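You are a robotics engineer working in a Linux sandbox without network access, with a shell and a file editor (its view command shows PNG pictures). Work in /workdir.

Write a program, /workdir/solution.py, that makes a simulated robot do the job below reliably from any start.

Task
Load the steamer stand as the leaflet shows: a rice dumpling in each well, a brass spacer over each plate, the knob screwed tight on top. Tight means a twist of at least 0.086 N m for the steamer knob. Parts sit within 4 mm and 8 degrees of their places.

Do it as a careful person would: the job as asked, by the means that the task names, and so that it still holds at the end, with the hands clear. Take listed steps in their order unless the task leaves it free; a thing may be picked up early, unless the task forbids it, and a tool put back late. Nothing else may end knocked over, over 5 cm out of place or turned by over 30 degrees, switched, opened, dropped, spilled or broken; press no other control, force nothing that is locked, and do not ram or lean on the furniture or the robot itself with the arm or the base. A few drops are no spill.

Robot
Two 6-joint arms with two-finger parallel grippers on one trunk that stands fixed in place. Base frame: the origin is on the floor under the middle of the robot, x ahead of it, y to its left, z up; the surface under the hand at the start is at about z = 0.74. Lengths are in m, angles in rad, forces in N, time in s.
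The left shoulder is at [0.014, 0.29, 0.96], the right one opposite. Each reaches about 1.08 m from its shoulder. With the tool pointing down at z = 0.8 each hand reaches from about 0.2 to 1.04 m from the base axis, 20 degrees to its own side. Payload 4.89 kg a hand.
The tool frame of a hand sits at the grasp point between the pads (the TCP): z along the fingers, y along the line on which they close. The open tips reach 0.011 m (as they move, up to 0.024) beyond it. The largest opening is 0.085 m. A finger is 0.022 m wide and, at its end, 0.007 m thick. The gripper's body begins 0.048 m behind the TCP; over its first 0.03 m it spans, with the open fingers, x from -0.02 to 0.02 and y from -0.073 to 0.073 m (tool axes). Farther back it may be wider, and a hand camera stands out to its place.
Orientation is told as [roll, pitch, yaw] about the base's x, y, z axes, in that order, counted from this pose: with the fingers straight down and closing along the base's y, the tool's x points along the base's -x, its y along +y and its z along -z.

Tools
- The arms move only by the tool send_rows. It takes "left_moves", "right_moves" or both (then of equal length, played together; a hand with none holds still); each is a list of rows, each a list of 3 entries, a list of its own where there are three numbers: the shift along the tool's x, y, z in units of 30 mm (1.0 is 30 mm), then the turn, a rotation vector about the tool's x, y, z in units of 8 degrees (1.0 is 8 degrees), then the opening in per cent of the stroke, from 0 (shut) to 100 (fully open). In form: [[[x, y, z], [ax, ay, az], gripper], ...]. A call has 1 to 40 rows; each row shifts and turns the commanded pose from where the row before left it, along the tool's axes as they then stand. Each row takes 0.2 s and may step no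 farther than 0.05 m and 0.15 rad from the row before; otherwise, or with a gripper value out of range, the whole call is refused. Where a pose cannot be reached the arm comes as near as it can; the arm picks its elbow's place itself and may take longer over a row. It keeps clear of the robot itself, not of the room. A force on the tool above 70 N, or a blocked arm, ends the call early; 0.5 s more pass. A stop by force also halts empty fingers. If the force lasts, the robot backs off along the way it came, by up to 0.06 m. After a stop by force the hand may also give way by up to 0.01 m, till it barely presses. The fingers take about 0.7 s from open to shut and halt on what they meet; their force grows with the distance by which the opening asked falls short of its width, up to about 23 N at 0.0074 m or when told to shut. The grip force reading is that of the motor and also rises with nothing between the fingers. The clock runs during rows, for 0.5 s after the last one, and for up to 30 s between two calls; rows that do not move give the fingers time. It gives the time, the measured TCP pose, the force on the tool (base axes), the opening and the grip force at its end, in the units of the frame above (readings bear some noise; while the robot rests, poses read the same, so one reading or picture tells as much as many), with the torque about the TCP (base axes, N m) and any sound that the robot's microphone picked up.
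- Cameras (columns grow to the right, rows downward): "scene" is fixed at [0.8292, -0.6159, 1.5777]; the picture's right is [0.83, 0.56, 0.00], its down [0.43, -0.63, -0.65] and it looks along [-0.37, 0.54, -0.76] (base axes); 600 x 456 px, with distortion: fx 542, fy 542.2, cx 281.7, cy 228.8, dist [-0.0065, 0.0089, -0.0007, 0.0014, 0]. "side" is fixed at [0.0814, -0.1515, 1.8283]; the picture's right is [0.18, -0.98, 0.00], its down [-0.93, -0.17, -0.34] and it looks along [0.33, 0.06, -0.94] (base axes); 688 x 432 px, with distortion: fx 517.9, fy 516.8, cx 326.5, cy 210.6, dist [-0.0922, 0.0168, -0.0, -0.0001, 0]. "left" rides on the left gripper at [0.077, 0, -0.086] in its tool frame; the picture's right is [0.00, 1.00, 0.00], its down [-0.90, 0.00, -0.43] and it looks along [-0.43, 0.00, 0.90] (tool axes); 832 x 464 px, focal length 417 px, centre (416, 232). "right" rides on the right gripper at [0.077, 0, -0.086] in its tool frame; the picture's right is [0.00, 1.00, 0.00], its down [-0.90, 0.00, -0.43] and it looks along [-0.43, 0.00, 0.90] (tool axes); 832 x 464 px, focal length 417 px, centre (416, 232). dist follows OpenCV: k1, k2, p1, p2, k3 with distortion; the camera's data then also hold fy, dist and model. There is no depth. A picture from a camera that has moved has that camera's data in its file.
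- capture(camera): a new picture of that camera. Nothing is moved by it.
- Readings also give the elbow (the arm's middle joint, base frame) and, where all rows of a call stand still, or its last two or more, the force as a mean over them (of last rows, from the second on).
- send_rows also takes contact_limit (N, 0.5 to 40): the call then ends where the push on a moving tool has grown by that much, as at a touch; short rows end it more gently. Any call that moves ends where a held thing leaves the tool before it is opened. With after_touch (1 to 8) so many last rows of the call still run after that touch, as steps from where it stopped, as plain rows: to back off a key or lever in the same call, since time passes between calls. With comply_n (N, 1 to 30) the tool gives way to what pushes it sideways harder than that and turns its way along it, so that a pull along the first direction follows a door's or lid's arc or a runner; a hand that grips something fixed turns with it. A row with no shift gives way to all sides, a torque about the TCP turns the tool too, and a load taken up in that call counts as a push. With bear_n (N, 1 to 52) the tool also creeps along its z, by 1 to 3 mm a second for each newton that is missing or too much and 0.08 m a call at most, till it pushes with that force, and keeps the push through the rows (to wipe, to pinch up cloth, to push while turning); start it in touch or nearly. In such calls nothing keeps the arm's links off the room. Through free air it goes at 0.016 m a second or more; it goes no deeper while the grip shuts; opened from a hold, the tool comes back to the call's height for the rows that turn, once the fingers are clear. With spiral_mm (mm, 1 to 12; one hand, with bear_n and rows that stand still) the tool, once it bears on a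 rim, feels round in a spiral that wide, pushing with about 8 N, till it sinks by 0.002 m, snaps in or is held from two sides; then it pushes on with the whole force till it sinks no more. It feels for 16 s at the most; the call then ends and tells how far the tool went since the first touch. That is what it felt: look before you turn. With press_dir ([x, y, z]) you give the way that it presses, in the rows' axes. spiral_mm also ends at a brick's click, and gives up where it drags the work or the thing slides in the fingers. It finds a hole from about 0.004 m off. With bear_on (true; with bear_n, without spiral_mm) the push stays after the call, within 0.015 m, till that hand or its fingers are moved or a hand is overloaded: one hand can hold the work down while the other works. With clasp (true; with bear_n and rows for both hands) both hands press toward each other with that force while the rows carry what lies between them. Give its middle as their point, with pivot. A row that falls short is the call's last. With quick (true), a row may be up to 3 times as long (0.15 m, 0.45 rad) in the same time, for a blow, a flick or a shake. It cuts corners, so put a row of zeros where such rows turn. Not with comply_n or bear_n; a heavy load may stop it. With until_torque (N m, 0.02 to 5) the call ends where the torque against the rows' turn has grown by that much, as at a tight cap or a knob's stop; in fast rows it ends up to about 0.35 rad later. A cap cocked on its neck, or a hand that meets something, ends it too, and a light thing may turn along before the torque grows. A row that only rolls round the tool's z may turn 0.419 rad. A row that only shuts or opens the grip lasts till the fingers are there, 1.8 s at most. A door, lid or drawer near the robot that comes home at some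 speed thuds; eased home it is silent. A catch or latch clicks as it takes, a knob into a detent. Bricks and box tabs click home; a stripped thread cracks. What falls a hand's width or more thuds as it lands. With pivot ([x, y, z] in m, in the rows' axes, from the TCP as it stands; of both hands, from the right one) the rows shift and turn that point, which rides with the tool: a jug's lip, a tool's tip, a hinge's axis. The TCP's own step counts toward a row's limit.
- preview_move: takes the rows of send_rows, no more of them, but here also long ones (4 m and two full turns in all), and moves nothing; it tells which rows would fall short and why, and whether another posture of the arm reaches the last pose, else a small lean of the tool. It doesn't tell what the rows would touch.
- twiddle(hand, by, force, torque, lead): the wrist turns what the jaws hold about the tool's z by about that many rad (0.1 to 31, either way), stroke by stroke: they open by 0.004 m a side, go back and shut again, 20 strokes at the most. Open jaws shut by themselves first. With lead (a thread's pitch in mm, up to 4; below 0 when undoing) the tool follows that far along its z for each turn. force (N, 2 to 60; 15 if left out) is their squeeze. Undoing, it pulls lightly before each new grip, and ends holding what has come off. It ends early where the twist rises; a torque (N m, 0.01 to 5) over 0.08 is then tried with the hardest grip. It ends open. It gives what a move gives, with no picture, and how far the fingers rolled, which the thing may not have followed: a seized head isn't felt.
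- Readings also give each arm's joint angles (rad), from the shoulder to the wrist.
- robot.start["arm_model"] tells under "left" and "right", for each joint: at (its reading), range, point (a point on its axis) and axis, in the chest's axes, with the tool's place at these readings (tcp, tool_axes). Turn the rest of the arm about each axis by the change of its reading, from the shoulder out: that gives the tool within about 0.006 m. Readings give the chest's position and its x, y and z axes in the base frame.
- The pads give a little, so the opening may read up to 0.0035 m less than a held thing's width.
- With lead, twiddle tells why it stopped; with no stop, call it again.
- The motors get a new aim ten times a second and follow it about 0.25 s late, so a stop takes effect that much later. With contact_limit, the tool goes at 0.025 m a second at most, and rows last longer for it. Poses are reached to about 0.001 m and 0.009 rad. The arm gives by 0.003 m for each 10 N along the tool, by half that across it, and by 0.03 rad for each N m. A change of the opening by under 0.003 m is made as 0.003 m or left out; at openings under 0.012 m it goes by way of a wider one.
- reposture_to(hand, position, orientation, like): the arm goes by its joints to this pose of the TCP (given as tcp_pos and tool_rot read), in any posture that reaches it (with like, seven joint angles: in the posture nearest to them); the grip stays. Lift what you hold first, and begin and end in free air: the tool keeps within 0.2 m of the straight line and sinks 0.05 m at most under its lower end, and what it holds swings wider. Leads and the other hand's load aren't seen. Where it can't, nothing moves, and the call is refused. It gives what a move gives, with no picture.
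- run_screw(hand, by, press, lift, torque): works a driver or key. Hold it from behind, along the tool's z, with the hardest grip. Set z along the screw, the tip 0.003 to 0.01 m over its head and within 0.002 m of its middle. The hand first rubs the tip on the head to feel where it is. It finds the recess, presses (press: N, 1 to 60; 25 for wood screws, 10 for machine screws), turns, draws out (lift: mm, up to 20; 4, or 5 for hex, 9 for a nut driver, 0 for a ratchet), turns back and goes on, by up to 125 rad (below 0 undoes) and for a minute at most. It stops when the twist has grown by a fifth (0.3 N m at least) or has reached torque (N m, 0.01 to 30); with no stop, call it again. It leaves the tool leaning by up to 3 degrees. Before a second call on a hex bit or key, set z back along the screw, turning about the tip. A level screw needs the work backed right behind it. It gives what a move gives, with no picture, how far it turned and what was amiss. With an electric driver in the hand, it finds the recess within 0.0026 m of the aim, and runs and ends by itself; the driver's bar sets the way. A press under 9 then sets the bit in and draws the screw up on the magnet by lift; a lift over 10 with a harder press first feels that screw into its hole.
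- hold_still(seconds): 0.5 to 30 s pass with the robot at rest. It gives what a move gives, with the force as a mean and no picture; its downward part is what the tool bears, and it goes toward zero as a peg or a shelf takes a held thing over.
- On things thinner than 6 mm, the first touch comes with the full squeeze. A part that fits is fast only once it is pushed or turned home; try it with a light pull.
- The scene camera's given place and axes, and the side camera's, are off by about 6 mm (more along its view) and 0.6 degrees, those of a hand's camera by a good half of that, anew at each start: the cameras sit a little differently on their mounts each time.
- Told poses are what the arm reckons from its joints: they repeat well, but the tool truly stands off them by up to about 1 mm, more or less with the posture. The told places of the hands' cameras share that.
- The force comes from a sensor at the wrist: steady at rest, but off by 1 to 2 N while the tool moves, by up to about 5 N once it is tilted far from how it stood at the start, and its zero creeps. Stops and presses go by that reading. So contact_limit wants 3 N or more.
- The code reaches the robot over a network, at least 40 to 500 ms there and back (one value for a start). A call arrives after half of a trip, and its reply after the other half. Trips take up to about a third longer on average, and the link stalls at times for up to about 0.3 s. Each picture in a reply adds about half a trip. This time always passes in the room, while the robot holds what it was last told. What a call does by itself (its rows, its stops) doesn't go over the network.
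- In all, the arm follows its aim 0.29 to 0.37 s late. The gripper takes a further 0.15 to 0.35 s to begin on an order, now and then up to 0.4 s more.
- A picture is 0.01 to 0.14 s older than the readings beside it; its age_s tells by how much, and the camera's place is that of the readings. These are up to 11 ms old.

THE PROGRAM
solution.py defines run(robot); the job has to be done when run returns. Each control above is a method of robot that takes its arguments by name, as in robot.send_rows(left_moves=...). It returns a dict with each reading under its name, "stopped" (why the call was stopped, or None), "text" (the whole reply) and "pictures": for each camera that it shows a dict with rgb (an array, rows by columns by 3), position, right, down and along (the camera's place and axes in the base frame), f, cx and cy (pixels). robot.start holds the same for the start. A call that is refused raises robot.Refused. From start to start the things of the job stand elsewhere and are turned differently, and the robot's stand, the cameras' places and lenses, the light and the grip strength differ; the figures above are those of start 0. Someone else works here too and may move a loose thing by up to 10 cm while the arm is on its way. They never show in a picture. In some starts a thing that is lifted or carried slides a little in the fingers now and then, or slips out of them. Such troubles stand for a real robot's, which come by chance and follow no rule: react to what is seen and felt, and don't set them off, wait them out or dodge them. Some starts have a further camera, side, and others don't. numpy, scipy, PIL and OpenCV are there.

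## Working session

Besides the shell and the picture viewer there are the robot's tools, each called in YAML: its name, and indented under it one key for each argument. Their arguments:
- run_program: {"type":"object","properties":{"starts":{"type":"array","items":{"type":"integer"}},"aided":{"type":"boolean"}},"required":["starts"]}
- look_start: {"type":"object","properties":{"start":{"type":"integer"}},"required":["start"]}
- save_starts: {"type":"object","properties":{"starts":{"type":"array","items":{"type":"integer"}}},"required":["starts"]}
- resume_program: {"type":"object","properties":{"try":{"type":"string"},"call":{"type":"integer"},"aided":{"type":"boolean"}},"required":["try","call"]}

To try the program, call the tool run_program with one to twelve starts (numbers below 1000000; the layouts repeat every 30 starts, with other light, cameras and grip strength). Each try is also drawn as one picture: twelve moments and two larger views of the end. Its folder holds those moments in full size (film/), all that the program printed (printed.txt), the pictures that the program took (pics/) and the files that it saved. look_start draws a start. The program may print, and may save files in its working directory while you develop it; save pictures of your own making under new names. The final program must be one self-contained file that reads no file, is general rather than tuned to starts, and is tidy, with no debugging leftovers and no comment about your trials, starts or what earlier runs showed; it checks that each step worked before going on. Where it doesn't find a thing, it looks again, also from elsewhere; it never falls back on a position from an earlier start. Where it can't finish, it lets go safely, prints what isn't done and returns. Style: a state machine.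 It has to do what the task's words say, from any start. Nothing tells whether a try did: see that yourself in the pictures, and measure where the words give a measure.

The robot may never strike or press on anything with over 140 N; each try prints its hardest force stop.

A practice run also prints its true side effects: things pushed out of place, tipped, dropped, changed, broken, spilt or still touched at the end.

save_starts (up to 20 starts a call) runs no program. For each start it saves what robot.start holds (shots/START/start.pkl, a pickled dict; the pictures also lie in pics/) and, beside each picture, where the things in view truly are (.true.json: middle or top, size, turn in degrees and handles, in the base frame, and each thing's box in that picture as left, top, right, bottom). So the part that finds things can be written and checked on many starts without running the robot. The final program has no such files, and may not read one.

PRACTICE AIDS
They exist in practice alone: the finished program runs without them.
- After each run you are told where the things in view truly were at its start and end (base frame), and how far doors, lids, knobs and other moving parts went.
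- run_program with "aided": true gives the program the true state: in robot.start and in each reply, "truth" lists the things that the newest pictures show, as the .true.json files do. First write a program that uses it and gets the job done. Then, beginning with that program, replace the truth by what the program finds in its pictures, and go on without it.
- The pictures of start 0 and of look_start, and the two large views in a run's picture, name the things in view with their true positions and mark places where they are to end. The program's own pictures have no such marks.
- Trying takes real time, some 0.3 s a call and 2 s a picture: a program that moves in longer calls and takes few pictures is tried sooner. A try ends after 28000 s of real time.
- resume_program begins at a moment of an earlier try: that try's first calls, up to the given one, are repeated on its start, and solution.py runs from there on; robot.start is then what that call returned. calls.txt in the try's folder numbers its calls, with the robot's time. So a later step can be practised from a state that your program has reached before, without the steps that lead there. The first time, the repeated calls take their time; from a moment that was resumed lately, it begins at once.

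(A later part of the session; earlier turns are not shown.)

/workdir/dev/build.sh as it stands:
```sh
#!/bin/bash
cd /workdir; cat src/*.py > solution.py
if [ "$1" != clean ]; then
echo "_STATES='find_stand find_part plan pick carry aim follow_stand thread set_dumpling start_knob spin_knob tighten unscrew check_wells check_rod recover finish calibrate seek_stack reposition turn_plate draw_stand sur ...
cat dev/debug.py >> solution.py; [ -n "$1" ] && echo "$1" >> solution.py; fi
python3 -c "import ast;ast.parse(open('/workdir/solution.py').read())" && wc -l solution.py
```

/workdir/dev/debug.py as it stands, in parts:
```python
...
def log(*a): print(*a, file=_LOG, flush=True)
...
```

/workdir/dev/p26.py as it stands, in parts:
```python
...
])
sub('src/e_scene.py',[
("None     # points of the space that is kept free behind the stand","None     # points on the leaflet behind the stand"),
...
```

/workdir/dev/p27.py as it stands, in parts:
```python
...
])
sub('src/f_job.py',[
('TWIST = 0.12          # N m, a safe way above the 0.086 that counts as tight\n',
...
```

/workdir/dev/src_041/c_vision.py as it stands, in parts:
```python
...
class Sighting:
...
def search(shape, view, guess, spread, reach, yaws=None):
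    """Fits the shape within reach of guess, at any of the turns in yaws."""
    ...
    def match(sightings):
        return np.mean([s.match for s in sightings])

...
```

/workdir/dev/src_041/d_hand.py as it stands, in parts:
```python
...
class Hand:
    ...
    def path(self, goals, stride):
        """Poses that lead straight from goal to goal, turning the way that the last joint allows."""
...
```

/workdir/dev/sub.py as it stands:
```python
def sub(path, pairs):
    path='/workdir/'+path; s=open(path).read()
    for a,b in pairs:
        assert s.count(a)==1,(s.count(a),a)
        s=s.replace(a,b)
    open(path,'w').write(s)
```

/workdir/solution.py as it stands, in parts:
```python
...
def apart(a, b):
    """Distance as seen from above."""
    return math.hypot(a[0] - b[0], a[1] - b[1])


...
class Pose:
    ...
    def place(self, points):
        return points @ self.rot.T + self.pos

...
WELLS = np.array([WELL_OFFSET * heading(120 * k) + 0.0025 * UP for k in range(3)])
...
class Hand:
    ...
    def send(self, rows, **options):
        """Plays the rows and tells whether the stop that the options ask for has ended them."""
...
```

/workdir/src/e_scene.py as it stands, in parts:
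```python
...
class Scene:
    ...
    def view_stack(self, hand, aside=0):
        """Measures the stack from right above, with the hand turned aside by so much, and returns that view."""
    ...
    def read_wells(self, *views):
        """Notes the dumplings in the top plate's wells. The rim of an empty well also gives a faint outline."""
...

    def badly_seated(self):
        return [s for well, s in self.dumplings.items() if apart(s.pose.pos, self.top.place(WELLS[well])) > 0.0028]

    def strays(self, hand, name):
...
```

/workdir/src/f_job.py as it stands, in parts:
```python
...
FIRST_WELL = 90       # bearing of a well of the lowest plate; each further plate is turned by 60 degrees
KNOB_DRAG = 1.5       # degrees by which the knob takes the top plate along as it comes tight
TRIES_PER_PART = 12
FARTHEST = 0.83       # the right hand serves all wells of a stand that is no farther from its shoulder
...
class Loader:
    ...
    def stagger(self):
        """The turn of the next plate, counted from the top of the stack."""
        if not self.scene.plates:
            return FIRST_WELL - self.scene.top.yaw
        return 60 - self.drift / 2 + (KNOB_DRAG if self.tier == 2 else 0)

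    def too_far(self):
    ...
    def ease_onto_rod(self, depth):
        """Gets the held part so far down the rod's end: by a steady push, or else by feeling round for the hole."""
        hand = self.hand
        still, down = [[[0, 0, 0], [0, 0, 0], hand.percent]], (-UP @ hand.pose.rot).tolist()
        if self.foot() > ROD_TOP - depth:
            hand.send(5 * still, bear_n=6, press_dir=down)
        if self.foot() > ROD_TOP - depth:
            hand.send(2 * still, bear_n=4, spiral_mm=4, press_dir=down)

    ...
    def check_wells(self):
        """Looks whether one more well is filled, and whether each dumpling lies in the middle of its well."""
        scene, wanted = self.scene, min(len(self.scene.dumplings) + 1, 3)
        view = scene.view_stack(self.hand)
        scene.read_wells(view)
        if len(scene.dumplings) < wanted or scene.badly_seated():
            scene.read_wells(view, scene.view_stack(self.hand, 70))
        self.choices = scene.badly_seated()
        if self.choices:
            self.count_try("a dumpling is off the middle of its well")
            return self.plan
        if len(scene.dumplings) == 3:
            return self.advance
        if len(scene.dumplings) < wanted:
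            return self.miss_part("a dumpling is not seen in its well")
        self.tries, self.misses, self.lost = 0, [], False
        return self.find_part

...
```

```bash
cd /workdir; cat > dev/grips.py <<'E'
import re,glob,os,sys
import numpy as np
def rows(pat):
  for d in sorted(glob.glob('/workdir/runs/'+pat)):
    r=os.path.basename(d)
    if not os.path.exists(d+'/log.txt'): continue
    L=open(d+'/log.txt').read().split('\n')
    P=lambda l: np.array([float(x) for x in re.search(r'\[([^\]]*)\]',l)[1].split()])
    heads=[i for i,l in enumerate(L) if re.match(r'\w+ \[',l)]
    for a,i in enumerate(heads):
        if not re.match(r'pick \[(dumpl|check|last)',L[i]) or a+1>=len(heads) or not L[heads[a+1]].startswith('carry'): continue
        B=L[i:heads[a+1]]
        fit=[k for k in B if 'fit dumpling' in k][-1]
        p=np.array([float(x) for x in re.search(r'p=\[([^\]]*)\]',fit)[1].split()]); e=re.search(r'err=\[([^\]]*)\]',fit)
        e=np.array([float(x) for x in e[1].split()]) if e else np.zeros(3)
        G=[j for j,k in enumerate(B) if re.search(r' w=3[0-7]',k)]
        g=[float(re.search(r'g=([\d.]+)',k)[1]) for k in B[G[-1]+1:] if 'still' in k][:5]
        tcp=P(B[G[-1]]); w=float(re.search(r'w=([\d.]+)',B[G[-1]])[1])
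        lost=None; later=[]
        for b in range(a+1,min(a+5,len(heads)-1)):
            blk=L[heads[b]:heads[b+1]]
            if not re.match(r'carry|aim|set_d',blk[0]): break
            later+=[float(re.search(r' g=([\d.]+)',k)[1]) for k in blk if re.search(r' w=3[0-7]',k)]
            t=[k for k in blk if '!!' in k]
            if t: lost=blk[0].split()[0]+' '+t[0][13:40]; break
        yield dict(r=r,line=i+1,tier=re.search(r'(\d|last)[^\d]*\]',L[i])[1],dz=tcp[2]-(p[2]-e[2]),w=w,n=len(G),g=np.mean(g),later=np.mean(later) if later else 0,lost=lost,z=p[2],off=np.hypot(*(tcp-(p-e))[:2]))
if __name__=='__main__':
    for x in rows(sys.argv[1]): print(x['r'][4:],x['line'],'t',x['tier'],f"z={x['z']:.0f} dz={x['dz']:.1f} off={x['off']:.1f} w={x['w']} n={x['n']} g={x['g']:.2f} later={x['later']:.2f}",x['lost'] or '')
E
python3 dev/grips.py '045_start349'; python3 dev/grips.py '045_start351'
```

```text
start349 108 t 1 z=744 dz=29.6 off=5.0 w=34.7 n=2 g=0.84 later=0.20 carry the fingers do not hold the
start349 164 t 1 z=744 dz=29.9 off=4.4 w=34.7 n=2 g=0.76 later=0.55 
start349 215 t 1 z=744 dz=29.9 off=4.6 w=33.6 n=1 g=0.72 later=0.70 carry stopped in row 1 (right han
start349 262 t 1 z=744 dz=29.7 off=4.4 w=35.2 n=1 g=0.52 later=0.10 carry stopped in row 1 (right han
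start349 402 t 2 z=744 dz=30.0 off=1.0 w=35.2 n=2 g=0.84 later=0.88 
start351 105 t 1 z=745 dz=30.4 off=3.6 w=34.8 n=2 g=0.76 later=0.55 carry stopped in row 12 (right ha
start351 154 t 1 z=744 dz=30.5 off=4.3 w=36.0 n=1 g=1.12 later=1.15 
start351 199 t 1 z=744 dz=30.1 off=3.2 w=35.7 n=1 g=1.16 later=0.98 
start351 243 t 1 z=744 dz=29.7 off=3.4 w=35.7 n=2 g=1.08 later=1.00 
start351 292 t 1 z=755 dz=34.4 off=4.1 w=35.1 n=1 g=0.58 later=0.00 aim the fingers do not hold the
start351 374 t 1 z=744 dz=29.5 off=3.6 w=35.7 n=1 g=1.00 later=1.08 
start351 423 t 1 z=755 dz=34.4 off=2.5 w=35.1 n=1 g=0.62 later=0.00 aim the fingers do not hold the
start351 599 t 2 z=744 dz=29.7 off=0.6 w=35.1 n=1 g=0.46 later=0.30 
start351 644 t 2 z=744 dz=29.9 off=0.7 w=34.8 n=2 g=0.94 later=0.90 
start351 695 t 2 z=744 dz=30.7 off=0.6 w=35.1 n=1 g=1.18 later=1.02 
start351 840 t 3 z=744 dz=32.6 off=0.9 w=35.7 n=1 g=0.96 later=0.97 
start351 897 t 3 z=744 dz=29.7 off=0.1 w=35.7 n=1 g=1.10 later=0.98 
start351 987 t 3 z=744 dz=30.2 off=0.9 w=35.1 n=1 g=1.24 later=1.05 Traceback (most recent call last):
  File "/workdir/dev/grips.py", line 28, in <module>
    for x in rows(sys.argv[1]): print(x['r'][4:],x['line'],'t',x['tier'],f"z={x['z']:.0f} dz={x['dz']:.1f} off={x['off']:.1f} w={x['w']} n={x['n']} g={x['g']:.2f} later={x['later']:.2f}",x['lost'] or '')
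             ~~~~^^^^^^^^^^^^^
  File "/workdir/dev/grips.py", line 17, in rows
    g=[float(re.search(r'g=([\d.]+)',k)[1]) for k in B[G[-1]+1:] if 'still' in k][:5]
                                                       ~^^^^
IndexError: list index out of range
```

```bash
cd /workdir; sed -n 272,316p runs/045_start351/log.txt | cut -c1-170; sed -n 1,45p src/b_shapes.py | grep -n -i -A4 dumpling; grep -n -A3 "DUMPLING_PROFILE =" src/b_shapes.py
```

```text
    #186 t=289.5 r [380.5  54.4 970.2] w=84.9 g=0.1 Fz=-0.2 
    #187 look right yaw=-39
      fit plate m=0.89 sh=1.00 sp=18 p=[376.1  56.  751.8] lean=0.3 err=[ 2.  -1.  -0.2] tilt=0 dyaw=-0.1 OK
      top [376.1  56.  751.9] yaw=86.9 err=[ 2.  -1.  -0.1] tilt=0 dyaw=-0.1
      fit dumpling m=0.92 sh=1.00 sp=0 p=[381.  100.2 754.5] lean=0.0 err=[ 2.  -0.8 -1. ] tilt=4 OK
      fit dumpling m=0.80 sh=1.00 sp=0 p=[337.9  36.3 754.1] lean=0.0 err=[ 1.9 -1.7 -0.4] tilt=0 OK
      fit dumpling m=0.81 sh=1.00 sp=0 p=[413.8  33.  754.4] lean=0.0 err=[ 1.8 -1.  -0.1] tilt=2 OK
    #189 t=293.3 r [378.7  58.9 969.8] w=84.9 g=0.1 Fz=-0.5 
    #190 look right yaw=31
      fit plate m=0.91 sh=1.00 sp=18 p=[376.3  55.6 751.8] lean=0.4 err=[ 2.2 -1.4 -0.2] tilt=0 dyaw=-0.1 OK
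      top [376.2  55.6 751.9] yaw=86.9 err=[ 2.2 -1.4 -0.1] tilt=0 dyaw=-0.1
      fit dumpling m=0.92 sh=1.00 sp=0 p=[381.  100.2 754.5] lean=0.0 err=[ 2.  -0.8 -1. ] tilt=4 OK
      fit dumpling m=0.86 sh=1.00 sp=0 p=[381.2 100.1 754.4] lean=0.0 err=[ 2.2 -0.9 -1.1] tilt=4 OK
      fit dumpling m=0.80 sh=1.00 sp=0 p=[337.9  36.3 754.1] lean=0.0 err=[ 1.9 -1.7 -0.4] tilt=0 OK
      fit dumpling m=1.00 sh=1.00 sp=0 p=[338.1  36.  754.5] lean=0.0 err=[ 2.1 -2.  -0. ] tilt=0 OK
      fit dumpling m=0.78 sh=1.00 sp=0 p=[413.7  33.  754.5] lean=0.0 err=[ 1.7 -1.  -0. ] tilt=2 OK
      fit dumpling m=1.00 sh=1.00 sp=0 p=[414.   32.9 754.5] lean=0.0 err=[ 2.  -1.1  0. ] tilt=2 OK
      wells {0: array([2.5, 2.2, 0. ]), 1: array([-0.3, -0.4,  0.2]), 2: array([2.1, 0.5, 0. ])} last 0
plan [dumplings on plate 1] t=293.3 call=190 cpu=29
      grasp p=[380.3 104.6 789.6] yaw=-80 twist=-130 well=0 seat_yaw=-73 gap=5.2
pick [dumplings on plate 1] t=293.3 call=192 cpu=30
    #193 t=299.4 r [378.8 105.4 834.4] w=47.7 g=0.0 Fz=0.7 
    #194 look right yaw=-80
      fit dumpling m=0.95 sh=1.00 sp=0 p=[381.   98.4 754.6] lean=0.0 err=[ 2.  -2.6 -0.9] tilt=4 OK
    #195 t=301.0 r [379.2 103.7 817.8] w=47.7 g=0.1 Fz=0.6 
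    #196 t=303.2 r [380.6 104.8 790. ] w=47.7 g=0.1 Fz=1.0 contact_limit=3.5 
    #197 t=304.9 r [380.6 104.8 789.9] w=35.1 g=0.6 Fz=0.6 
    #198 still g=0.5 T=0.02 
    #199 still g=0.4 T=0.03 
    #200 still g=1.1 T=0.03 
    #201 still g=0.6 T=0.02 
    #202 still g=0.3 T=0.03 
carry [dumplings on plate 1] t=311.4 call=202 cpu=30
    #203 t=313.9 r [377.3 104.2 960.9] w=34.8 g=0.0 Fz=0.1 
aim [dumplings on plate 1] t=313.9 call=203 cpu=30
    #204 still g=0.0 T=0.02 
    #205 still g=0.0 T=0.02 
    #206 still g=0.0 T=0.01 
    #207 still g=0.1 T=0.01 
    #208 still g=0.1 T=0.01 
    #209 still g=0.1 T=0.01 
    #210 look right yaw=-73
      fit dumpling m=0.57 sh=0.66 sp=0 p=[380.9  91.8 928.5] lean=0.3 err=[  0.9  -9.1 173. ] tilt=4 no
  !! Trouble the fingers do not hold the part
recover [dumplings on plate 1] t=321.6 call=210 cpu=30
73:DUMPLING_PROFILE = [(0.011, 0.0), (0.0158, 0.003), (0.018, 0.0065), (0.0193, 0.0105), (0.0193, 0.0155),
74-                    (0.0183, 0.0195), (0.016, 0.0235), (0.0122, 0.0275), (0.001, 0.036)]
75-
76-PLATE = Shape("plate", 0.075, 0.028,
```

```bash
cd /workdir; sed -i "s/G=\[j for j,k in enumerate(B) if re.search(r' w=3\[0-7\]',k)\]/G=[j for j,k in enumerate(B) if re.search(r' w=3[0-9]',k)]\n        if not G: continue/; s/re.search(r' w=3\[0-7\]',k)\]/re.search(r' w=3[0-9]',k)]/" dev/grips.py; python3 dev/grips.py '045_start349'; python3 - <<'E'
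import sys; sys.path.insert(0,'/workdir/dev')
from grips import *
R=[x for p in ('03[2-9]*','04*') for x in rows(p)]
print(len(R),sum(bool(x['lost']) for x in R))
for name,sel in (('tray t1',lambda x:x['z']<750 and x['tier']=='1'),('tray t23',lambda x:x['z']<750 and x['tier']!='1'),('well',lambda x:x['z']>750)):
    print(name)
    for lo,hi in ((0,.55),(.55,.7),(.7,.85),(.85,1),(1,1.3),(1.3,2),(2,20)):
        S=[x for x in R if sel(x) and lo<=x['g']<hi]
        if S: print(f"  g {lo}-{hi}: n={len(S)} lost={sum(bool(x['lost']) for x in S)} w={np.mean([x['w'] for x in S]):.1f} later={np.mean([x['later'] for x in S if not x['lost']] or [0]):.2f}")
for x in R:
    if x['lost'] or x['z']>750 or x['g']>1.5: print(x['r'],x['line'],'t',x['tier'],f"z={x['z']:.0f} dz={x['dz']:.1f} off={x['off']:.1f} w={x['w']} n={x['n']} g={x['g']:.2f} later={x['later']:.2f}",x['lost'] or '')
E
```

```text
start349 108 t 1 z=744 dz=29.6 off=5.0 w=34.7 n=2 g=0.84 later=0.20 carry the fingers do not hold the
start349 164 t 1 z=744 dz=29.9 off=4.4 w=34.7 n=2 g=0.76 later=0.55 
start349 215 t 1 z=744 dz=29.9 off=4.6 w=33.6 n=1 g=0.72 later=0.70 carry stopped in row 1 (right han
start349 262 t 1 z=744 dz=29.7 off=4.4 w=35.2 n=1 g=0.52 later=0.10 carry stopped in row 1 (right han
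start349 402 t 2 z=744 dz=30.0 off=1.0 w=35.2 n=2 g=0.84 later=0.88 
start349 494 t 2 z=744 dz=30.3 off=0.8 w=34.4 n=1 g=0.54 later=0.70 carry stopped in row 1 (right han
start349 672 t 3 z=744 dz=32.7 off=0.6 w=35.5 n=1 g=0.90 later=0.90 
start349 716 t 3 z=744 dz=29.6 off=0.7 w=35.5 n=2 g=0.62 later=0.52 
start349 775 t 3 z=744 dz=29.7 off=0.1 w=34.7 n=2 g=0.62 later=0.57 
396 23
tray t1
  g 0-0.55: n=12 lost=2 w=35.4 later=0.62
  g 0.55-0.7: n=30 lost=2 w=35.5 later=0.70
  g 0.7-0.85: n=30 lost=4 w=35.2 later=0.71
  g 0.85-1: n=27 lost=1 w=35.4 later=0.87
  g 1-1.3: n=30 lost=2 w=35.6 later=1.03
  g 1.3-2: n=5 lost=0 w=34.9 later=1.33
tray t23
  g 0-0.55: n=26 lost=1 w=35.5 later=0.52
  g 0.55-0.7: n=55 lost=2 w=35.4 later=0.62
  g 0.7-0.85: n=57 lost=3 w=35.4 later=0.77
  g 0.85-1: n=57 lost=3 w=35.3 later=0.83
  g 1-1.3: n=41 lost=1 w=35.3 later=0.98
  g 1.3-2: n=9 lost=0 w=34.4 later=1.45
  g 2-20: n=9 lost=0 w=34.0 later=2.14
well
  g 0-0.55: n=2 lost=0 w=35.7 later=0.50
  g 0.55-0.7: n=5 lost=2 w=35.3 later=0.77
  g 1-1.3: n=1 lost=0 w=34.8 later=0.83
032_start0 228 t 1 z=755 dz=35.5 off=2.9 w=35.7 n=1 g=0.52 later=0.40 
032_start0 615 t 3 z=744 dz=30.6 off=0.6 w=35.7 n=1 g=0.84 later=0.10 carry the fingers do not hold the
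032_start29 153 t 1 z=745 dz=30.4 off=3.7 w=35.3 n=2 g=1.12 later=0.35 carry stopped in row 5 (right han
032_start7 119 t 1 z=744 dz=30.7 off=2.7 w=36.0 n=1 g=0.72 later=0.30 aim the fingers do not hold the
032_start9 566 t 3 z=744 dz=30.9 off=0.9 w=33.6 n=3 g=1.62 later=1.48 
034_start14 151 t 1 z=744 dz=30.0 off=4.1 w=37.6 n=1 g=1.04 later=0.70 carry stopped in row 1 (right han
034_start14 323 t 2 z=745 dz=31.2 off=1.5 w=34.0 n=1 g=2.16 later=1.90 
034_start14 536 t 3 z=744 dz=33.0 off=2.1 w=34.0 n=1 g=2.28 later=1.65 
034_start14 632 t 3 z=745 dz=31.1 off=1.4 w=34.0 n=1 g=2.16 later=1.88 
034_start15 646 t 3 z=744 dz=30.6 off=1.8 w=34.0 n=1 g=1.90 later=1.57 
034_start16 665 t 3 z=744 dz=33.4 off=1.3 w=34.0 n=1 g=2.12 later=2.10 
034_start8 773 t 3 z=744 dz=30.1 off=0.5 w=34.8 n=3 g=0.56 later=0.53 set_dumpling stopped in row 2 (right han
035_start20 150 t 1 z=744 dz=30.7 off=4.2 w=35.7 n=1 g=0.68 later=0.50 carry stopped in row 21 (right ha
035_start21 109 t 1 z=745 dz=31.1 off=3.1 w=35.6 n=1 g=0.90 later=0.35 aim the fingers do not hold the
035_start21 293 t 1 z=755 dz=34.8 off=3.3 w=35.6 n=1 g=0.68 later=0.83 
035_start22 556 t 3 z=744 dz=32.8 off=1.2 w=38.0 n=1 g=0.82 later=0.80 carry stopped in row 1 (right han
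035_start22 652 t 3 z=744 dz=30.0 off=0.3 w=38.3 n=1 g=0.62 later=1.00 carry stopped in row 1 (right han
035_start24 634 t 3 z=744 dz=33.1 off=0.9 w=34.0 n=1 g=2.10 later=2.23 
039_start21 12 t last z=847 dz=32.2 off=2.9 w=35.6 n=1 g=0.68 later=0.70 
040_start26 326 t 2 z=744 dz=30.6 off=0.9 w=35.7 n=1 g=0.82 later=0.33 set_dumpling stopped in row 3 (right han
040_start26 645 t 3 z=744 dz=30.7 off=0.4 w=33.9 n=1 g=1.92 later=1.58 
040_start28 149 t 1 z=745 dz=31.7 off=3.8 w=34.8 n=3 g=1.58 later=1.65 
040_start28 435 t 2 z=744 dz=29.5 off=0.8 w=34.4 n=3 g=1.70 later=1.70 
040_start3 255 t 1 z=755 dz=34.8 off=3.4 w=35.7 n=1 g=0.50 later=0.60 
040_start3 671 t 3 z=744 dz=29.5 off=0.4 w=33.8 n=1 g=1.78 later=1.68 
040_start9 370 t 2 z=744 dz=30.3 off=1.4 w=35.3 n=1 g=0.90 later=1.75 carry stopped in row 2 (right han
043_start208 456 t 2 z=745 dz=30.5 off=0.4 w=35.6 n=1 g=0.90 later=0.80 set_dumpling stopped in row 9 (right han
043_start301 334 t 2 z=745 dz=30.3 off=0.2 w=34.1 n=1 g=2.06 later=2.33 
043_start305 192 t 1 z=744 dz=30.0 off=3.6 w=35.6 n=1 g=0.64 later=0.00 carry the fingers do not hold the
043_start305 889 t last z=847 dz=33.7 off=1.6 w=34.8 n=2 g=1.06 later=0.83 
043_start323 337 t 2 z=744 dz=30.3 off=0.3 w=33.9 n=1 g=2.72 later=2.52 
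043_start323 649 t 3 z=744 dz=34.0 off=0.5 w=33.9 n=1 g=2.40 later=2.50 
043_start326 148 t 1 z=745 dz=30.5 off=3.6 w=35.2 n=1 g=0.46 later=0.10 carry the fingers do not hold the
044_start333 430 t 2 z=744 dz=30.7 off=0.7 w=35.5 n=1 g=1.22 later=1.15 carry stopped in row 6 (right han
044_start336 156 t 1 z=744 dz=30.1 off=3.0 w=33.9 n=3 g=1.96 later=1.55 
044_start336 627 t 3 z=744 dz=30.7 off=1.0 w=33.9 n=1 g=1.64 later=1.57 
044_start336 716 t 3 z=744 dz=30.1 off=1.0 w=33.9 n=1 g=1.72 later=1.45 
044_start338 328 t 2 z=744 dz=29.4 off=0.3 w=35.6 n=1 g=0.94 later=0.00 carry stopped in row 5 (right han
044_start339 618 t 3 z=744 dz=31.9 off=0.8 w=34.0 n=1 g=2.06 later=2.20 
045_start347 255 t 1 z=755 dz=35.3 off=3.6 w=34.9 n=1 g=0.58 later=0.77 
045_start349 108 t 1 z=744 dz=29.6 off=5.0 w=34.7 n=2 g=0.84 later=0.20 carry the fingers do not hold the
045_start349 215 t 1 z=744 dz=29.9 off=4.6 w=33.6 n=1 g=0.72 later=0.70 carry stopped in row 1 (right han
045_start349 262 t 1 z=744 dz=29.7 off=4.4 w=35.2 n=1 g=0.52 later=0.10 carry stopped in row 1 (right han
045_start349 494 t 2 z=744 dz=30.3 off=0.8 w=34.4 n=1 g=0.54 later=0.70 carry stopped in row 1 (right han
045_start351 105 t 1 z=745 dz=30.4 off=3.6 w=34.8 n=2 g=0.76 later=0.55 carry stopped in row 12 (right ha
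045_start351 292 t 1 z=755 dz=34.4 off=4.1 w=35.1 n=1 g=0.58 later=0.00 aim the fingers do not hold the
045_start351 423 t 1 z=755 dz=34.4 off=2.5 w=35.1 n=1 g=0.62 later=0.00 aim the fingers do not hold the
```

```bash
cd /workdir; ls runs | head -30 | tr '\n' ' '; echo; grep -il "dent\b\|dented" -r runs/*/printed.txt runs/*/*.txt 2>/dev/null | head; for r in runs/00[1-9]* runs/01[0-2]*; do echo "== $r"; grep -i "grip\|squeez\| g=\|w=" $r/printed.txt | head -14 | cut -c1-150; done 2>/dev/null | head -120
```

```text
003_start0 004_start0 005_start0 006_start0 007_start0 008_start0 009_start11 009_start13 009_start23 009_start29 009_start3 009_start5 010_start0 010_start23 011_start0 011_start23 012_start23 012_start5 013_start23 013_start5 014_start0 014_start13 014_start23 014_start5 015_start0 015_start23 016_start23 016_start5 017_start23 017_start5 
== runs/003_start0
a t=1.8 p=[0.5503, 0.0797, 0.9999] rot=[-0.003, -0.525, 0.002] F=[0.6, -0.2, 0.7] T=[0.08, 0.14, 0.02] w=0.0852 gf=0.0 stop=None pics=[]
left_gripper_width: 0.0852
left_gripper_force: 0.0
right_gripper_width: 0.0852
right_gripper_force: 0.1
dict_keys(['stopped', 'text', 'time_s', 'left_tcp_pos', 'left_tool_rot', 'left_force', 'left_torque', 'left_gripper_width', 'left_gripper_force', 'lef
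a t=3.2 p=[0.6195, 0.1, 0.9704] rot=[0.0, -0.436, -0.002] F=[0.5, -0.3, 0.2] T=[0.08, 0.05, -0.01] w=0.0852 gf=0.0 stop=None pics=[]
a t=5.0 p=[0.6206, -0.0402, 0.9691] rot=[0.003, -0.438, -0.002] F=[0.8, 0.1, 0.5] T=[0.02, 0.13, -0.01] w=0.0852 gf=0.1 stop=None pics=[]
a t=6.7 p=[0.6392, 0.0205, 0.8803] rot=[-0.005, -0.261, 0.0] F=[0.5, -0.3, 0.1] T=[0.07, 0.05, 0.01] w=0.0852 gf=0.0 stop=None pics=[]
a t=8.5 p=[0.5799, 0.0491, 0.9994] rot=[-0.002, 0.0, -0.002] F=[0.1, -0.1, -0.2] T=[0.02, 0.01, -0.03] w=0.0852 gf=0.0 stop=None pics=[]
b t=10.4 p=[0.4243, 0.0249, 0.9717] rot=[0.005, 0.0, 0.005] F=[0.1, -0.1, -0.6] T=[0.03, 0.0, -0.01] w=0.0852 gf=0.1 stop=None pics=[]
b t=11.9 p=[0.4504, 0.0248, 0.9303] rot=[0.002, 0.002, -0.002] F=[-0.2, 0.1, 1.0] T=[-0.02, -0.04, 0.01] w=0.0852 gf=0.0 stop=None pics=[]
b t=13.9 p=[0.4196, 0.0254, 0.9293] rot=[-0.004, -0.609, -0.002] F=[1.2, -0.8, 0.7] T=[0.16, 0.19, 0.06] w=0.0852 gf=0.1 stop=None pics=[]
b t=16.6 p=[0.4005, 0.0253, 0.8503] rot=[0.005, -0.614, -0.005] F=[0.7, -0.4, 1.0] T=[0.12, 0.13, 0.05] w=0.0852 gf=0.1 stop=None pics=[]
== runs/004_start0
side t=38.2 p=[0.4303, -0.1396, 1.1531] rot=[0.007, -1.131, 1.566] F=[-1.4, 1.4, -1.2] T=[0.02, -0.13, -0.24] w=0.0852 gf=0.0 stop=None pics=[]
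--- [0.393, -0.126, 0.761] w=0.0375 t=56.4 p=[0.3937, -0.1259, 0.7761] rot=[0.003, -0.007, 0.002] F=[-0.2, -0.1, 0.2] T=[0.02, -0.04, 0.01] w=0.0501 g
shut t=57.8 p=[0.3936, -0.126, 0.776] rot=[0.004, -0.007, -0.007] F=[-0.1, -0.2, 0.2] T=[0.03, -0.03, 0.01] w=0.0372 gf=0.0 stop=None pics=[]
lift t=60.0 p=[0.3926, -0.1255, 0.7995] rot=[0.004, -0.007, -0.007] F=[0.4, 0.1, -0.7] T=[-0.01, 0.05, -0.01] w=0.0372 gf=0.0 stop=None pics=[]
--- [0.423, -0.21, 0.761] w=0.0365 t=66.1 p=[0.423, -0.2103, 0.7759] rot=[-0.002, 0.002, 0.002] F=[-0.1, 0.2, 0.3] T=[-0.02, -0.02, 0.01] w=0.0501 gf=
shut t=67.9 p=[0.4235, -0.2101, 0.7761] rot=[-0.002, 0.002, 0.002] F=[0.0, -0.4, 0.3] T=[0.05, 0.0, 0.01] w=0.036 gf=0.0 stop=None pics=[]
lift t=70.0 p=[0.4225, -0.2099, 0.7998] rot=[-0.002, 0.002, 0.002] F=[-0.1, -0.3, -0.6] T=[0.05, -0.01, -0.02] w=0.036 gf=0.0 stop=None pics=[]
--- [0.42, -0.297, 0.761] w=0.0355 t=76.5 p=[0.4203, -0.2971, 0.7761] rot=[-0.002, 0.002, 0.002] F=[-0.2, -0.2, 0.4] T=[0.03, -0.04, 0.01] w=0.0501 gf
shut t=78.0 p=[0.4202, -0.2971, 0.7761] rot=[-0.002, 0.002, 0.002] F=[-0.1, -0.1, 0.2] T=[0.04, -0.02, 0.01] w=0.0357 gf=0.6 stop=None pics=[]
lift t=80.1 p=[0.4196, -0.2969, 0.7994] rot=[-0.002, 0.002, 0.002] F=[-0.2, -0.1, -1.1] T=[0.01, -0.03, 0.0] w=0.0357 gf=1.1 stop=None pics=[]
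--- [0.476, -0.134, 0.761] w=0.0345 t=87.0 p=[0.4764, -0.1349, 0.7762] rot=[-0.002, -0.004, 0.002] F=[0.1, -0.1, 0.1] T=[0.01, 0.01, 0.02] w=0.0504 gf
shut t=88.5 p=[0.4764, -0.135, 0.7761] rot=[-0.002, -0.006, 0.002] F=[-0.1, 0.2, 0.5] T=[-0.03, -0.01, 0.02] w=0.0348 gf=0.6 stop=None pics=[]
lift t=90.7 p=[0.4756, -0.1338, 0.8] rot=[-0.002, -0.006, 0.002] F=[0.0, 0.1, -0.6] T=[-0.01, -0.01, -0.02] w=0.0348 gf=0.6 stop=None pics=[]
--- [0.513, -0.228, 0.761] w=0.0335 t=97.2 p=[0.5123, -0.2281, 0.7761] rot=[0.002, 0.003, 0.002] F=[0.1, 0.1, 0.2] T=[-0.01, 0.0, 0.01] w=0.0501 gf=0.
== runs/005_start0
at t=8.0 p=[0.367, 0.2085, 0.787] rot=[0.002, -0.646, 0.012] F=[0.7, -1.0, 0.6] T=[0.18, 0.12, 0.09] w=0.0417 gf=0.0 stop=None pics=[]
shut t=10.3 p=[0.367, 0.2086, 0.7869] rot=[0.002, -0.646, 0.011] F=[0.4, -0.3, 1.0] T=[0.1, 0.1, 0.07] w=0.0225 gf=22.4 stop=None pics=[]
lift t=11.7 p=[0.3667, 0.2089, 0.8336] rot=[0.002, -0.646, 0.009] F=[0.7, -0.5, -0.9] T=[0.13, 0.06, 0.04] w=0.0225 gf=22.5 stop=None pics=[]
over t=15.3 p=[0.446, 0.0284, 0.9438] rot=[-0.007, -0.646, -0.693] F=[-0.5, -1.8, -0.8] T=[0.26, 0.0, 0.16] w=0.0225 gf=22.7 stop=None pics=[]
in t=17.4 p=[0.4464, 0.0281, 0.9237] rot=[0.002, -0.648, -0.698] F=[-0.7, -2.3, -0.1] T=[0.32, 0.07, 0.17] w=0.0225 gf=22.3 stop=None pics=[]
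down t=24.1 p=[0.4462, 0.0293, 0.7908] rot=[0.005, -0.64, -0.7] F=[-0.3, -1.9, 0.1] T=[0.24, -0.01, 0.16] w=0.0225 gf=22.9 stop=stopped in row 14 (lef
== d00 shut t=39.8 p=[0.3888, -0.1257, 0.7798] rot=[0.007, -0.222, 0.0] F=[-0.8, 0.0, 0.3] T=[0.06, -0.09, 0.04] w=0.0336 gf=2.1 stop=None pics=[]
down t=47.0 p=[0.412, -0.0026, 0.79] rot=[-0.002, -0.224, 0.625] F=[-0.2, 0.0, -0.3] T=[0.03, -0.07, 0.02] w=0.0333 gf=2.2 stop=None pics=[]
== d01 shut t=58.5 p=[0.4186, -0.2104, 0.7792] rot=[0.004, -0.231, -0.002] F=[-0.5, -0.3, 0.4] T=[0.06, -0.1, 0.03] w=0.0333 gf=1.8 stop=None pics=[]
down t=68.8 p=[0.4934, 0.006, 0.7902] rot=[0.0, -0.227, 2.717] F=[0.0, 0.2, 1.6] T=[-0.05, -0.02, 0.0] w=0.0327 gf=1.5 stop=None pics=[]
== d02 shut t=82.3 p=[0.4156, -0.2972, 0.7803] rot=[-0.002, -0.227, 0.0] F=[-0.6, -0.3, 0.3] T=[0.05, -0.12, 0.03] w=0.0327 gf=1.7 stop=None pics=[]
down t=91.2 p=[0.4456, 0.0723, 0.7902] rot=[0.005, -0.225, -1.47] F=[-0.2, 0.2, 1.5] T=[0.09, -0.01, 0.02] w=0.0327 gf=1.3 stop=None pics=[]
at t=110.5 p=[0.3226, -0.1302, 0.775] rot=[-0.004, -0.608, 2.091] F=[-0.2, 1.1, 0.3] T=[-0.19, -0.04, -0.01] w=0.0369 gf=0.1 stop=stopped in row 3 (ri
shut t=112.1 p=[0.3226, -0.1302, 0.7749] rot=[-0.005, -0.608, 2.091] F=[-0.3, 1.0, 0.4] T=[-0.19, -0.05, -0.02] w=0.0204 gf=22.7 stop=None pics=[]
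== runs/006_start0
at knob t=390.8 p=[0.2842, -0.1842, 0.7792] rot=[-0.003, 0.003, 1.569] F=[-0.2, -0.2, 0.5] T=[0.04, -0.02, 0.01] w=0.0459 gf=0.1 stop=None pics=[]
shut t=392.6 p=[0.2841, -0.1843, 0.7793] rot=[-0.003, 0.003, 1.569] F=[-0.4, -0.2, 0.7] T=[0.03, 0.02, 0.02] w=0.0288 gf=22.8 stop=None pics=[]
up t=393.9 p=[0.2842, -0.184, 0.7989] rot=[-0.003, 0.003, 1.569] F=[-0.5, 0.0, -0.4] T=[0.02, -0.07, 0.0] w=0.0288 gf=22.8 stop=None pics=[]
up t=395.1 p=[0.2841, -0.1839, 0.8186] rot=[0.0, 0.007, 1.569] F=[-0.5, 0.0, -0.2] T=[0.0, -0.06, -0.01] w=0.0288 gf=22.1 stop=None pics=[]
up t=396.3 p=[0.2843, -0.1839, 0.8386] rot=[0.0, 0.007, 1.569] F=[-0.6, 0.1, -0.2] T=[0.0, -0.08, -0.01] w=0.0285 gf=0.3 stop=None pics=[]
up t=397.2 p=[0.2838, -0.184, 0.8439] rot=[0.0, 0.007, 1.569] F=[-0.8, 0.0, -0.3] T=[0.01, -0.1, 0.0] w=0.0 gf=18.5 stop=stopped in row 1 (right hand)
up t=398.9 p=[0.2846, -0.1836, 0.9602] rot=[-0.002, 0.005, 1.569] F=[-0.5, -0.3, -0.1] T=[0.04, -0.06, -0.01] w=0.0 gf=18.6 stop=None pics=[]
over t=402.7 p=[0.4503, 0.0252, 0.9445] rot=[0.007, -0.002, 0.628] F=[-0.4, 0.4, 0.6] T=[-0.04, -0.05, 0.02] w=0.0 gf=17.6 stop=None pics=[]
== runs/007_start0
at knob t=390.8 p=[0.2842, -0.1842, 0.7792] rot=[-0.003, 0.003, 1.569] F=[-0.2, -0.2, 0.5] T=[0.04, -0.02, 0.01] w=0.0459 gf=0.1 stop=None pics=[]
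shut t=392.6 p=[0.2841, -0.1843, 0.7793] rot=[-0.003, 0.003, 1.569] F=[-0.4, -0.2, 0.7] T=[0.03, 0.02, 0.02] w=0.0288 gf=22.8 stop=None pics=[]
up t=395.8 p=[0.3803, -0.1194, 0.8298] rot=[-0.003, 0.003, 1.569] F=[-0.6, -0.2, -0.2] T=[0.02, -0.09, -0.01] w=0.0288 gf=22.8 stop=None pics=[]
up t=398.2 p=[0.3896, -0.1, 0.9504] rot=[0.002, 0.007, 1.569] F=[-0.3, -0.2, -0.3] T=[0.04, -0.04, -0.01] w=0.0288 gf=22.6 stop=None pics=[]
== runs/008_start0
up t=398.2 p=[0.3906, -0.1001, 0.9497] rot=[-0.003, 0.003, 1.569] F=[-0.3, 0.0, -0.3] T=[0.02, -0.05, -0.01] w=0.0288 gf=23.2 stop=None pics=[]
over t=402.2 p=[0.4505, 0.0252, 0.9442] rot=[-0.005, 0.0, 0.632] F=[-0.4, 0.1, 0.2] T=[-0.01, -0.05, 0.0] w=0.0285 gf=22.4 stop=None pics=[]
touch t=403.9 p=[0.4497, 0.0253, 0.9374] rot=[-0.004, -0.002, 0.627] F=[-0.7, -0.7, -0.1] T=[0.09, -0.07, 0.03] w=0.0285 gf=22.9 stop=stopped in row 4
tw t=446.2 p=[0.4501, 0.0254, 0.9361] rot=[-0.004, 0.016, 0.047] F=[-0.4, -0.3, 0.5] T=[0.06, -0.04, -0.01] w=0.0429 gf=0.3 stop=None pics=[]
tw t=489.1 p=[0.4507, 0.0253, 0.9356] rot=[-0.016, 0.014, -0.532] F=[-0.5, -0.3, 0.5] T=[0.05, -0.07, -0.01] w=0.0429 gf=0.1 stop=None pics=[]
tw t=531.8 p=[0.4498, 0.0248, 0.9342] rot=[-0.023, 0.014, -1.101] F=[-0.4, -0.2, 0.3] T=[0.04, -0.05, 0.0] w=0.0435 gf=0.0 stop=None pics=[]
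tw t=581.4 p=[0.4501, 0.0248, 0.9338] rot=[0.009, 0.024, 0.262] F=[-0.1, 0.0, 0.0] T=[0.0, 0.0, -0.01] w=0.0429 gf=0.0 stop=the twist at the wrist ros
tw t=594.1 p=[0.4501, 0.0248, 0.934] rot=[0.009, 0.024, 0.262] F=[-0.4, -0.1, 0.2] T=[0.03, -0.05, -0.01] w=0.0429 gf=0.0 stop=the twist at the wrist 
tw t=607.1 p=[0.4501, 0.0247, 0.9342] rot=[0.009, 0.026, 0.218] F=[-0.2, -0.1, 0.5] T=[0.03, -0.02, 0.0] w=0.0441 gf=0.0 stop=the twist at the wrist r
== runs/009_start11
== runs/009_start13
== runs/009_start23
== runs/009_start29
== runs/009_start3
== runs/009_start5
== runs/010_start0
== runs/010_start23
== runs/011_start0
rise=0.025 tilt=0 ask=0.032 z=0.7719: w=34.5 g=6.2 | w=34.5 g=5.6 lift w=33.3 g=3.0 d=[-1. -3.  8.] tilt=1 after d=[ 0. -1.  0.] tilt=0
rise=0.027 tilt=0 ask=0.032 z=0.7701: w=32.7 g=2.2 | w=32.7 g=1.8 lift w=32.7 g=1.9 d=[ 0.  1. 17.] tilt=3 after d=[0. 0. 0.] tilt=0
rise=0.029 tilt=0 ask=0.032 z=0.7732: w=32.7 g=2.5 | w=32.4 g=2.1 lift w=32.4 g=2.3 d=[-1.  1. 20.] tilt=1 after d=[-1.  1.  0.] tilt=0
rise=0.031 tilt=0 ask=0.032 z=0.7744: w=33.3 g=2.4 | w=33.3 g=2.1 lift w=33.3 g=2.0 d=[ 1. -1. 21.] tilt=1 after d=[ 1. -3.  0.] tilt=0
rise=0.033 tilt=0 ask=0.032 z=0.7766: w=32.7 g=2.3 | w=32.7 g=1.5 lift w=32.7 g=1.9 d=[ 1.  0. 20.] tilt=0 after d=[1. 0. 0.] tilt=0
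rise=0.027 tilt=0 ask=0.03 z=0.7706: w=32.1 g=3.5 | w=32.1 g=3.4 lift w=32.1 g=3.1 d=[ 2.  0. 20.] tilt=1 after d=[1. 1. 0.] tilt=0
rise=0.028 tilt=13 ask=0.031 z=0.7738: w=32.1 g=6.7 | w=33.9 g=0.1 STOP lift w=33.6 g=1.9 STOP d=[0. 0. 0.] tilt=0 after d=[1. 0. 0.] tilt=0
rise=0.03 tilt=13 ask=0.031 z=0.7738: w=34.8 g=5.4 STOP | w=32.4 g=2.3 lift w=32.4 g=2.2 d=[ 1.  0. 20.] tilt=1 after d=[1. 1. 0.] tilt=0
rise=0.027 tilt=0 ask=0.034 z=0.7704: w=36.9 g=1.0 STOP | w=34.5 g=0.9 lift w=34.5 g=1.1 d=[ 1. -1. 20.] tilt=0 after d=[1. 0. 0.] tilt=0
== runs/011_start23
rise=0.025 tilt=0 ask=0.032 z=0.7683: w=33.1 g=2.3 STOP | w=32.4 g=1.7 lift w=32.4 g=1.2 d=[-1.  0. 20.] tilt=0 after d=[-2.  1.  0.] tilt=0
rise=0.027 tilt=0 ask=0.032 z=0.7704: w=34.0 g=3.9 STOP | w=31.9 g=2.6 lift w=31.9 g=2.5 d=[-1.  1. 20.] tilt=0 after d=[0. 1. 0.] tilt=0
rise=0.029 tilt=0 ask=0.032 z=0.7724: w=32.4 g=2.0 | w=32.4 g=2.4 lift w=32.4 g=2.1 d=[ 0.  0. 21.] tilt=1 after d=[-1.  1.  0.] tilt=0
rise=0.031 tilt=0 ask=0.032 z=0.7749: w=33.1 g=2.3 | w=33.1 g=2.4 lift w=33.1 g=2.4 d=[-1.  0. 20.] tilt=1 after d=[0. 0. 0.] tilt=0
rise=0.033 tilt=0 ask=0.032 z=0.7759: w=32.4 g=3.4 | w=32.4 g=3.2 lift w=32.4 g=3.2 d=[-1.  0. 20.] tilt=2 after d=[0. 1. 0.] tilt=0
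rise=0.027 tilt=0 ask=0.03 z=0.7705: w=31.6 g=2.9 | w=31.6 g=3.3 lift w=31.6 g=3.1 d=[-1.  0. 20.] tilt=1 after d=[0. 1. 0.] tilt=0
rise=0.028 tilt=13 ask=0.031 z=0.7711: w=32.9 g=3.1 | w=32.9 g=2.8 lift w=32.9 g=2.6 d=[ 0.  1. 20.] tilt=1 after d=[-1.  1.  0.] tilt=0
rise=0.03 tilt=13 ask=0.031 z=0.7736: w=31.9 g=3.1 | w=31.9 g=2.4 lift w=31.9 g=2.6 d=[ 1.  1. 21.] tilt=0 after d=[1. 1. 0.] tilt=0
rise=0.027 tilt=0 ask=0.034 z=0.7729: w=35.2 g=4.5 | w=35.2 g=4.5 lift w=34.3 g=1.6 d=[-1.  2. 13.] tilt=1 after d=[-1.  1.  0.] tilt=0
== runs/012_start23
== runs/012_start5
```

```bash
cd /workdir; python3 - <<'E'
import sys; sys.path.insert(0,'/workdir/dev')
from sub import sub
sub('src/e_scene.py',[('''    def badly_seated(self):
        return [s for well, s in self.dumplings.items() if apart(s.pose.pos, self.top.place(WELLS[well])) > 0.0028]
''','''    def badly_seated(self, limit):
        return [s for well, s in self.dumplings.items() if apart(s.pose.pos, self.top.place(WELLS[well])) > limit]
''')])
sub('src/f_job.py',[('''KNOB_DRAG = 1.5       # degrees by which the knob takes the top plate along as it comes tight
''',''),
('''        return 60 - self.drift / 2 + (KNOB_DRAG if self.tier == 2 else 0)
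''','''        return 60 - self.drift / 2
'''),
('hand.send(5 * still, bear_n=6','hand.send(10 * still, bear_n=6'),
('''        view = scene.view_stack(self.hand)
        scene.read_wells(view)
        if len(scene.dumplings) < wanted or scene.badly_seated():
            scene.read_wells(view, scene.view_stack(self.hand, 70))
        self.choices = scene.badly_seated()
''','''        limit = 0.0028 if self.tries < 4 else 0.0035    # of the 4 mm allowed, the rest is kept for errors of sight
        view = scene.view_stack(self.hand)
        scene.read_wells(view)
        if len(scene.dumplings) < wanted or scene.badly_seated(limit):
            scene.read_wells(view, scene.view_stack(self.hand, 70))
        self.choices = scene.badly_seated(limit)
''')])
E
dev/build.sh clean; awk 'length>120' solution.py | wc -l; python3 -m pyflakes solution.py 2>&1 | head; diff dev/sol_clean_041.py solution.py | grep -c '^[<>]'; cp solution.py dev/sol_clean_046.py
```

```text
1948 solution.py
0
python3.13: No module named pyflakes
66
```

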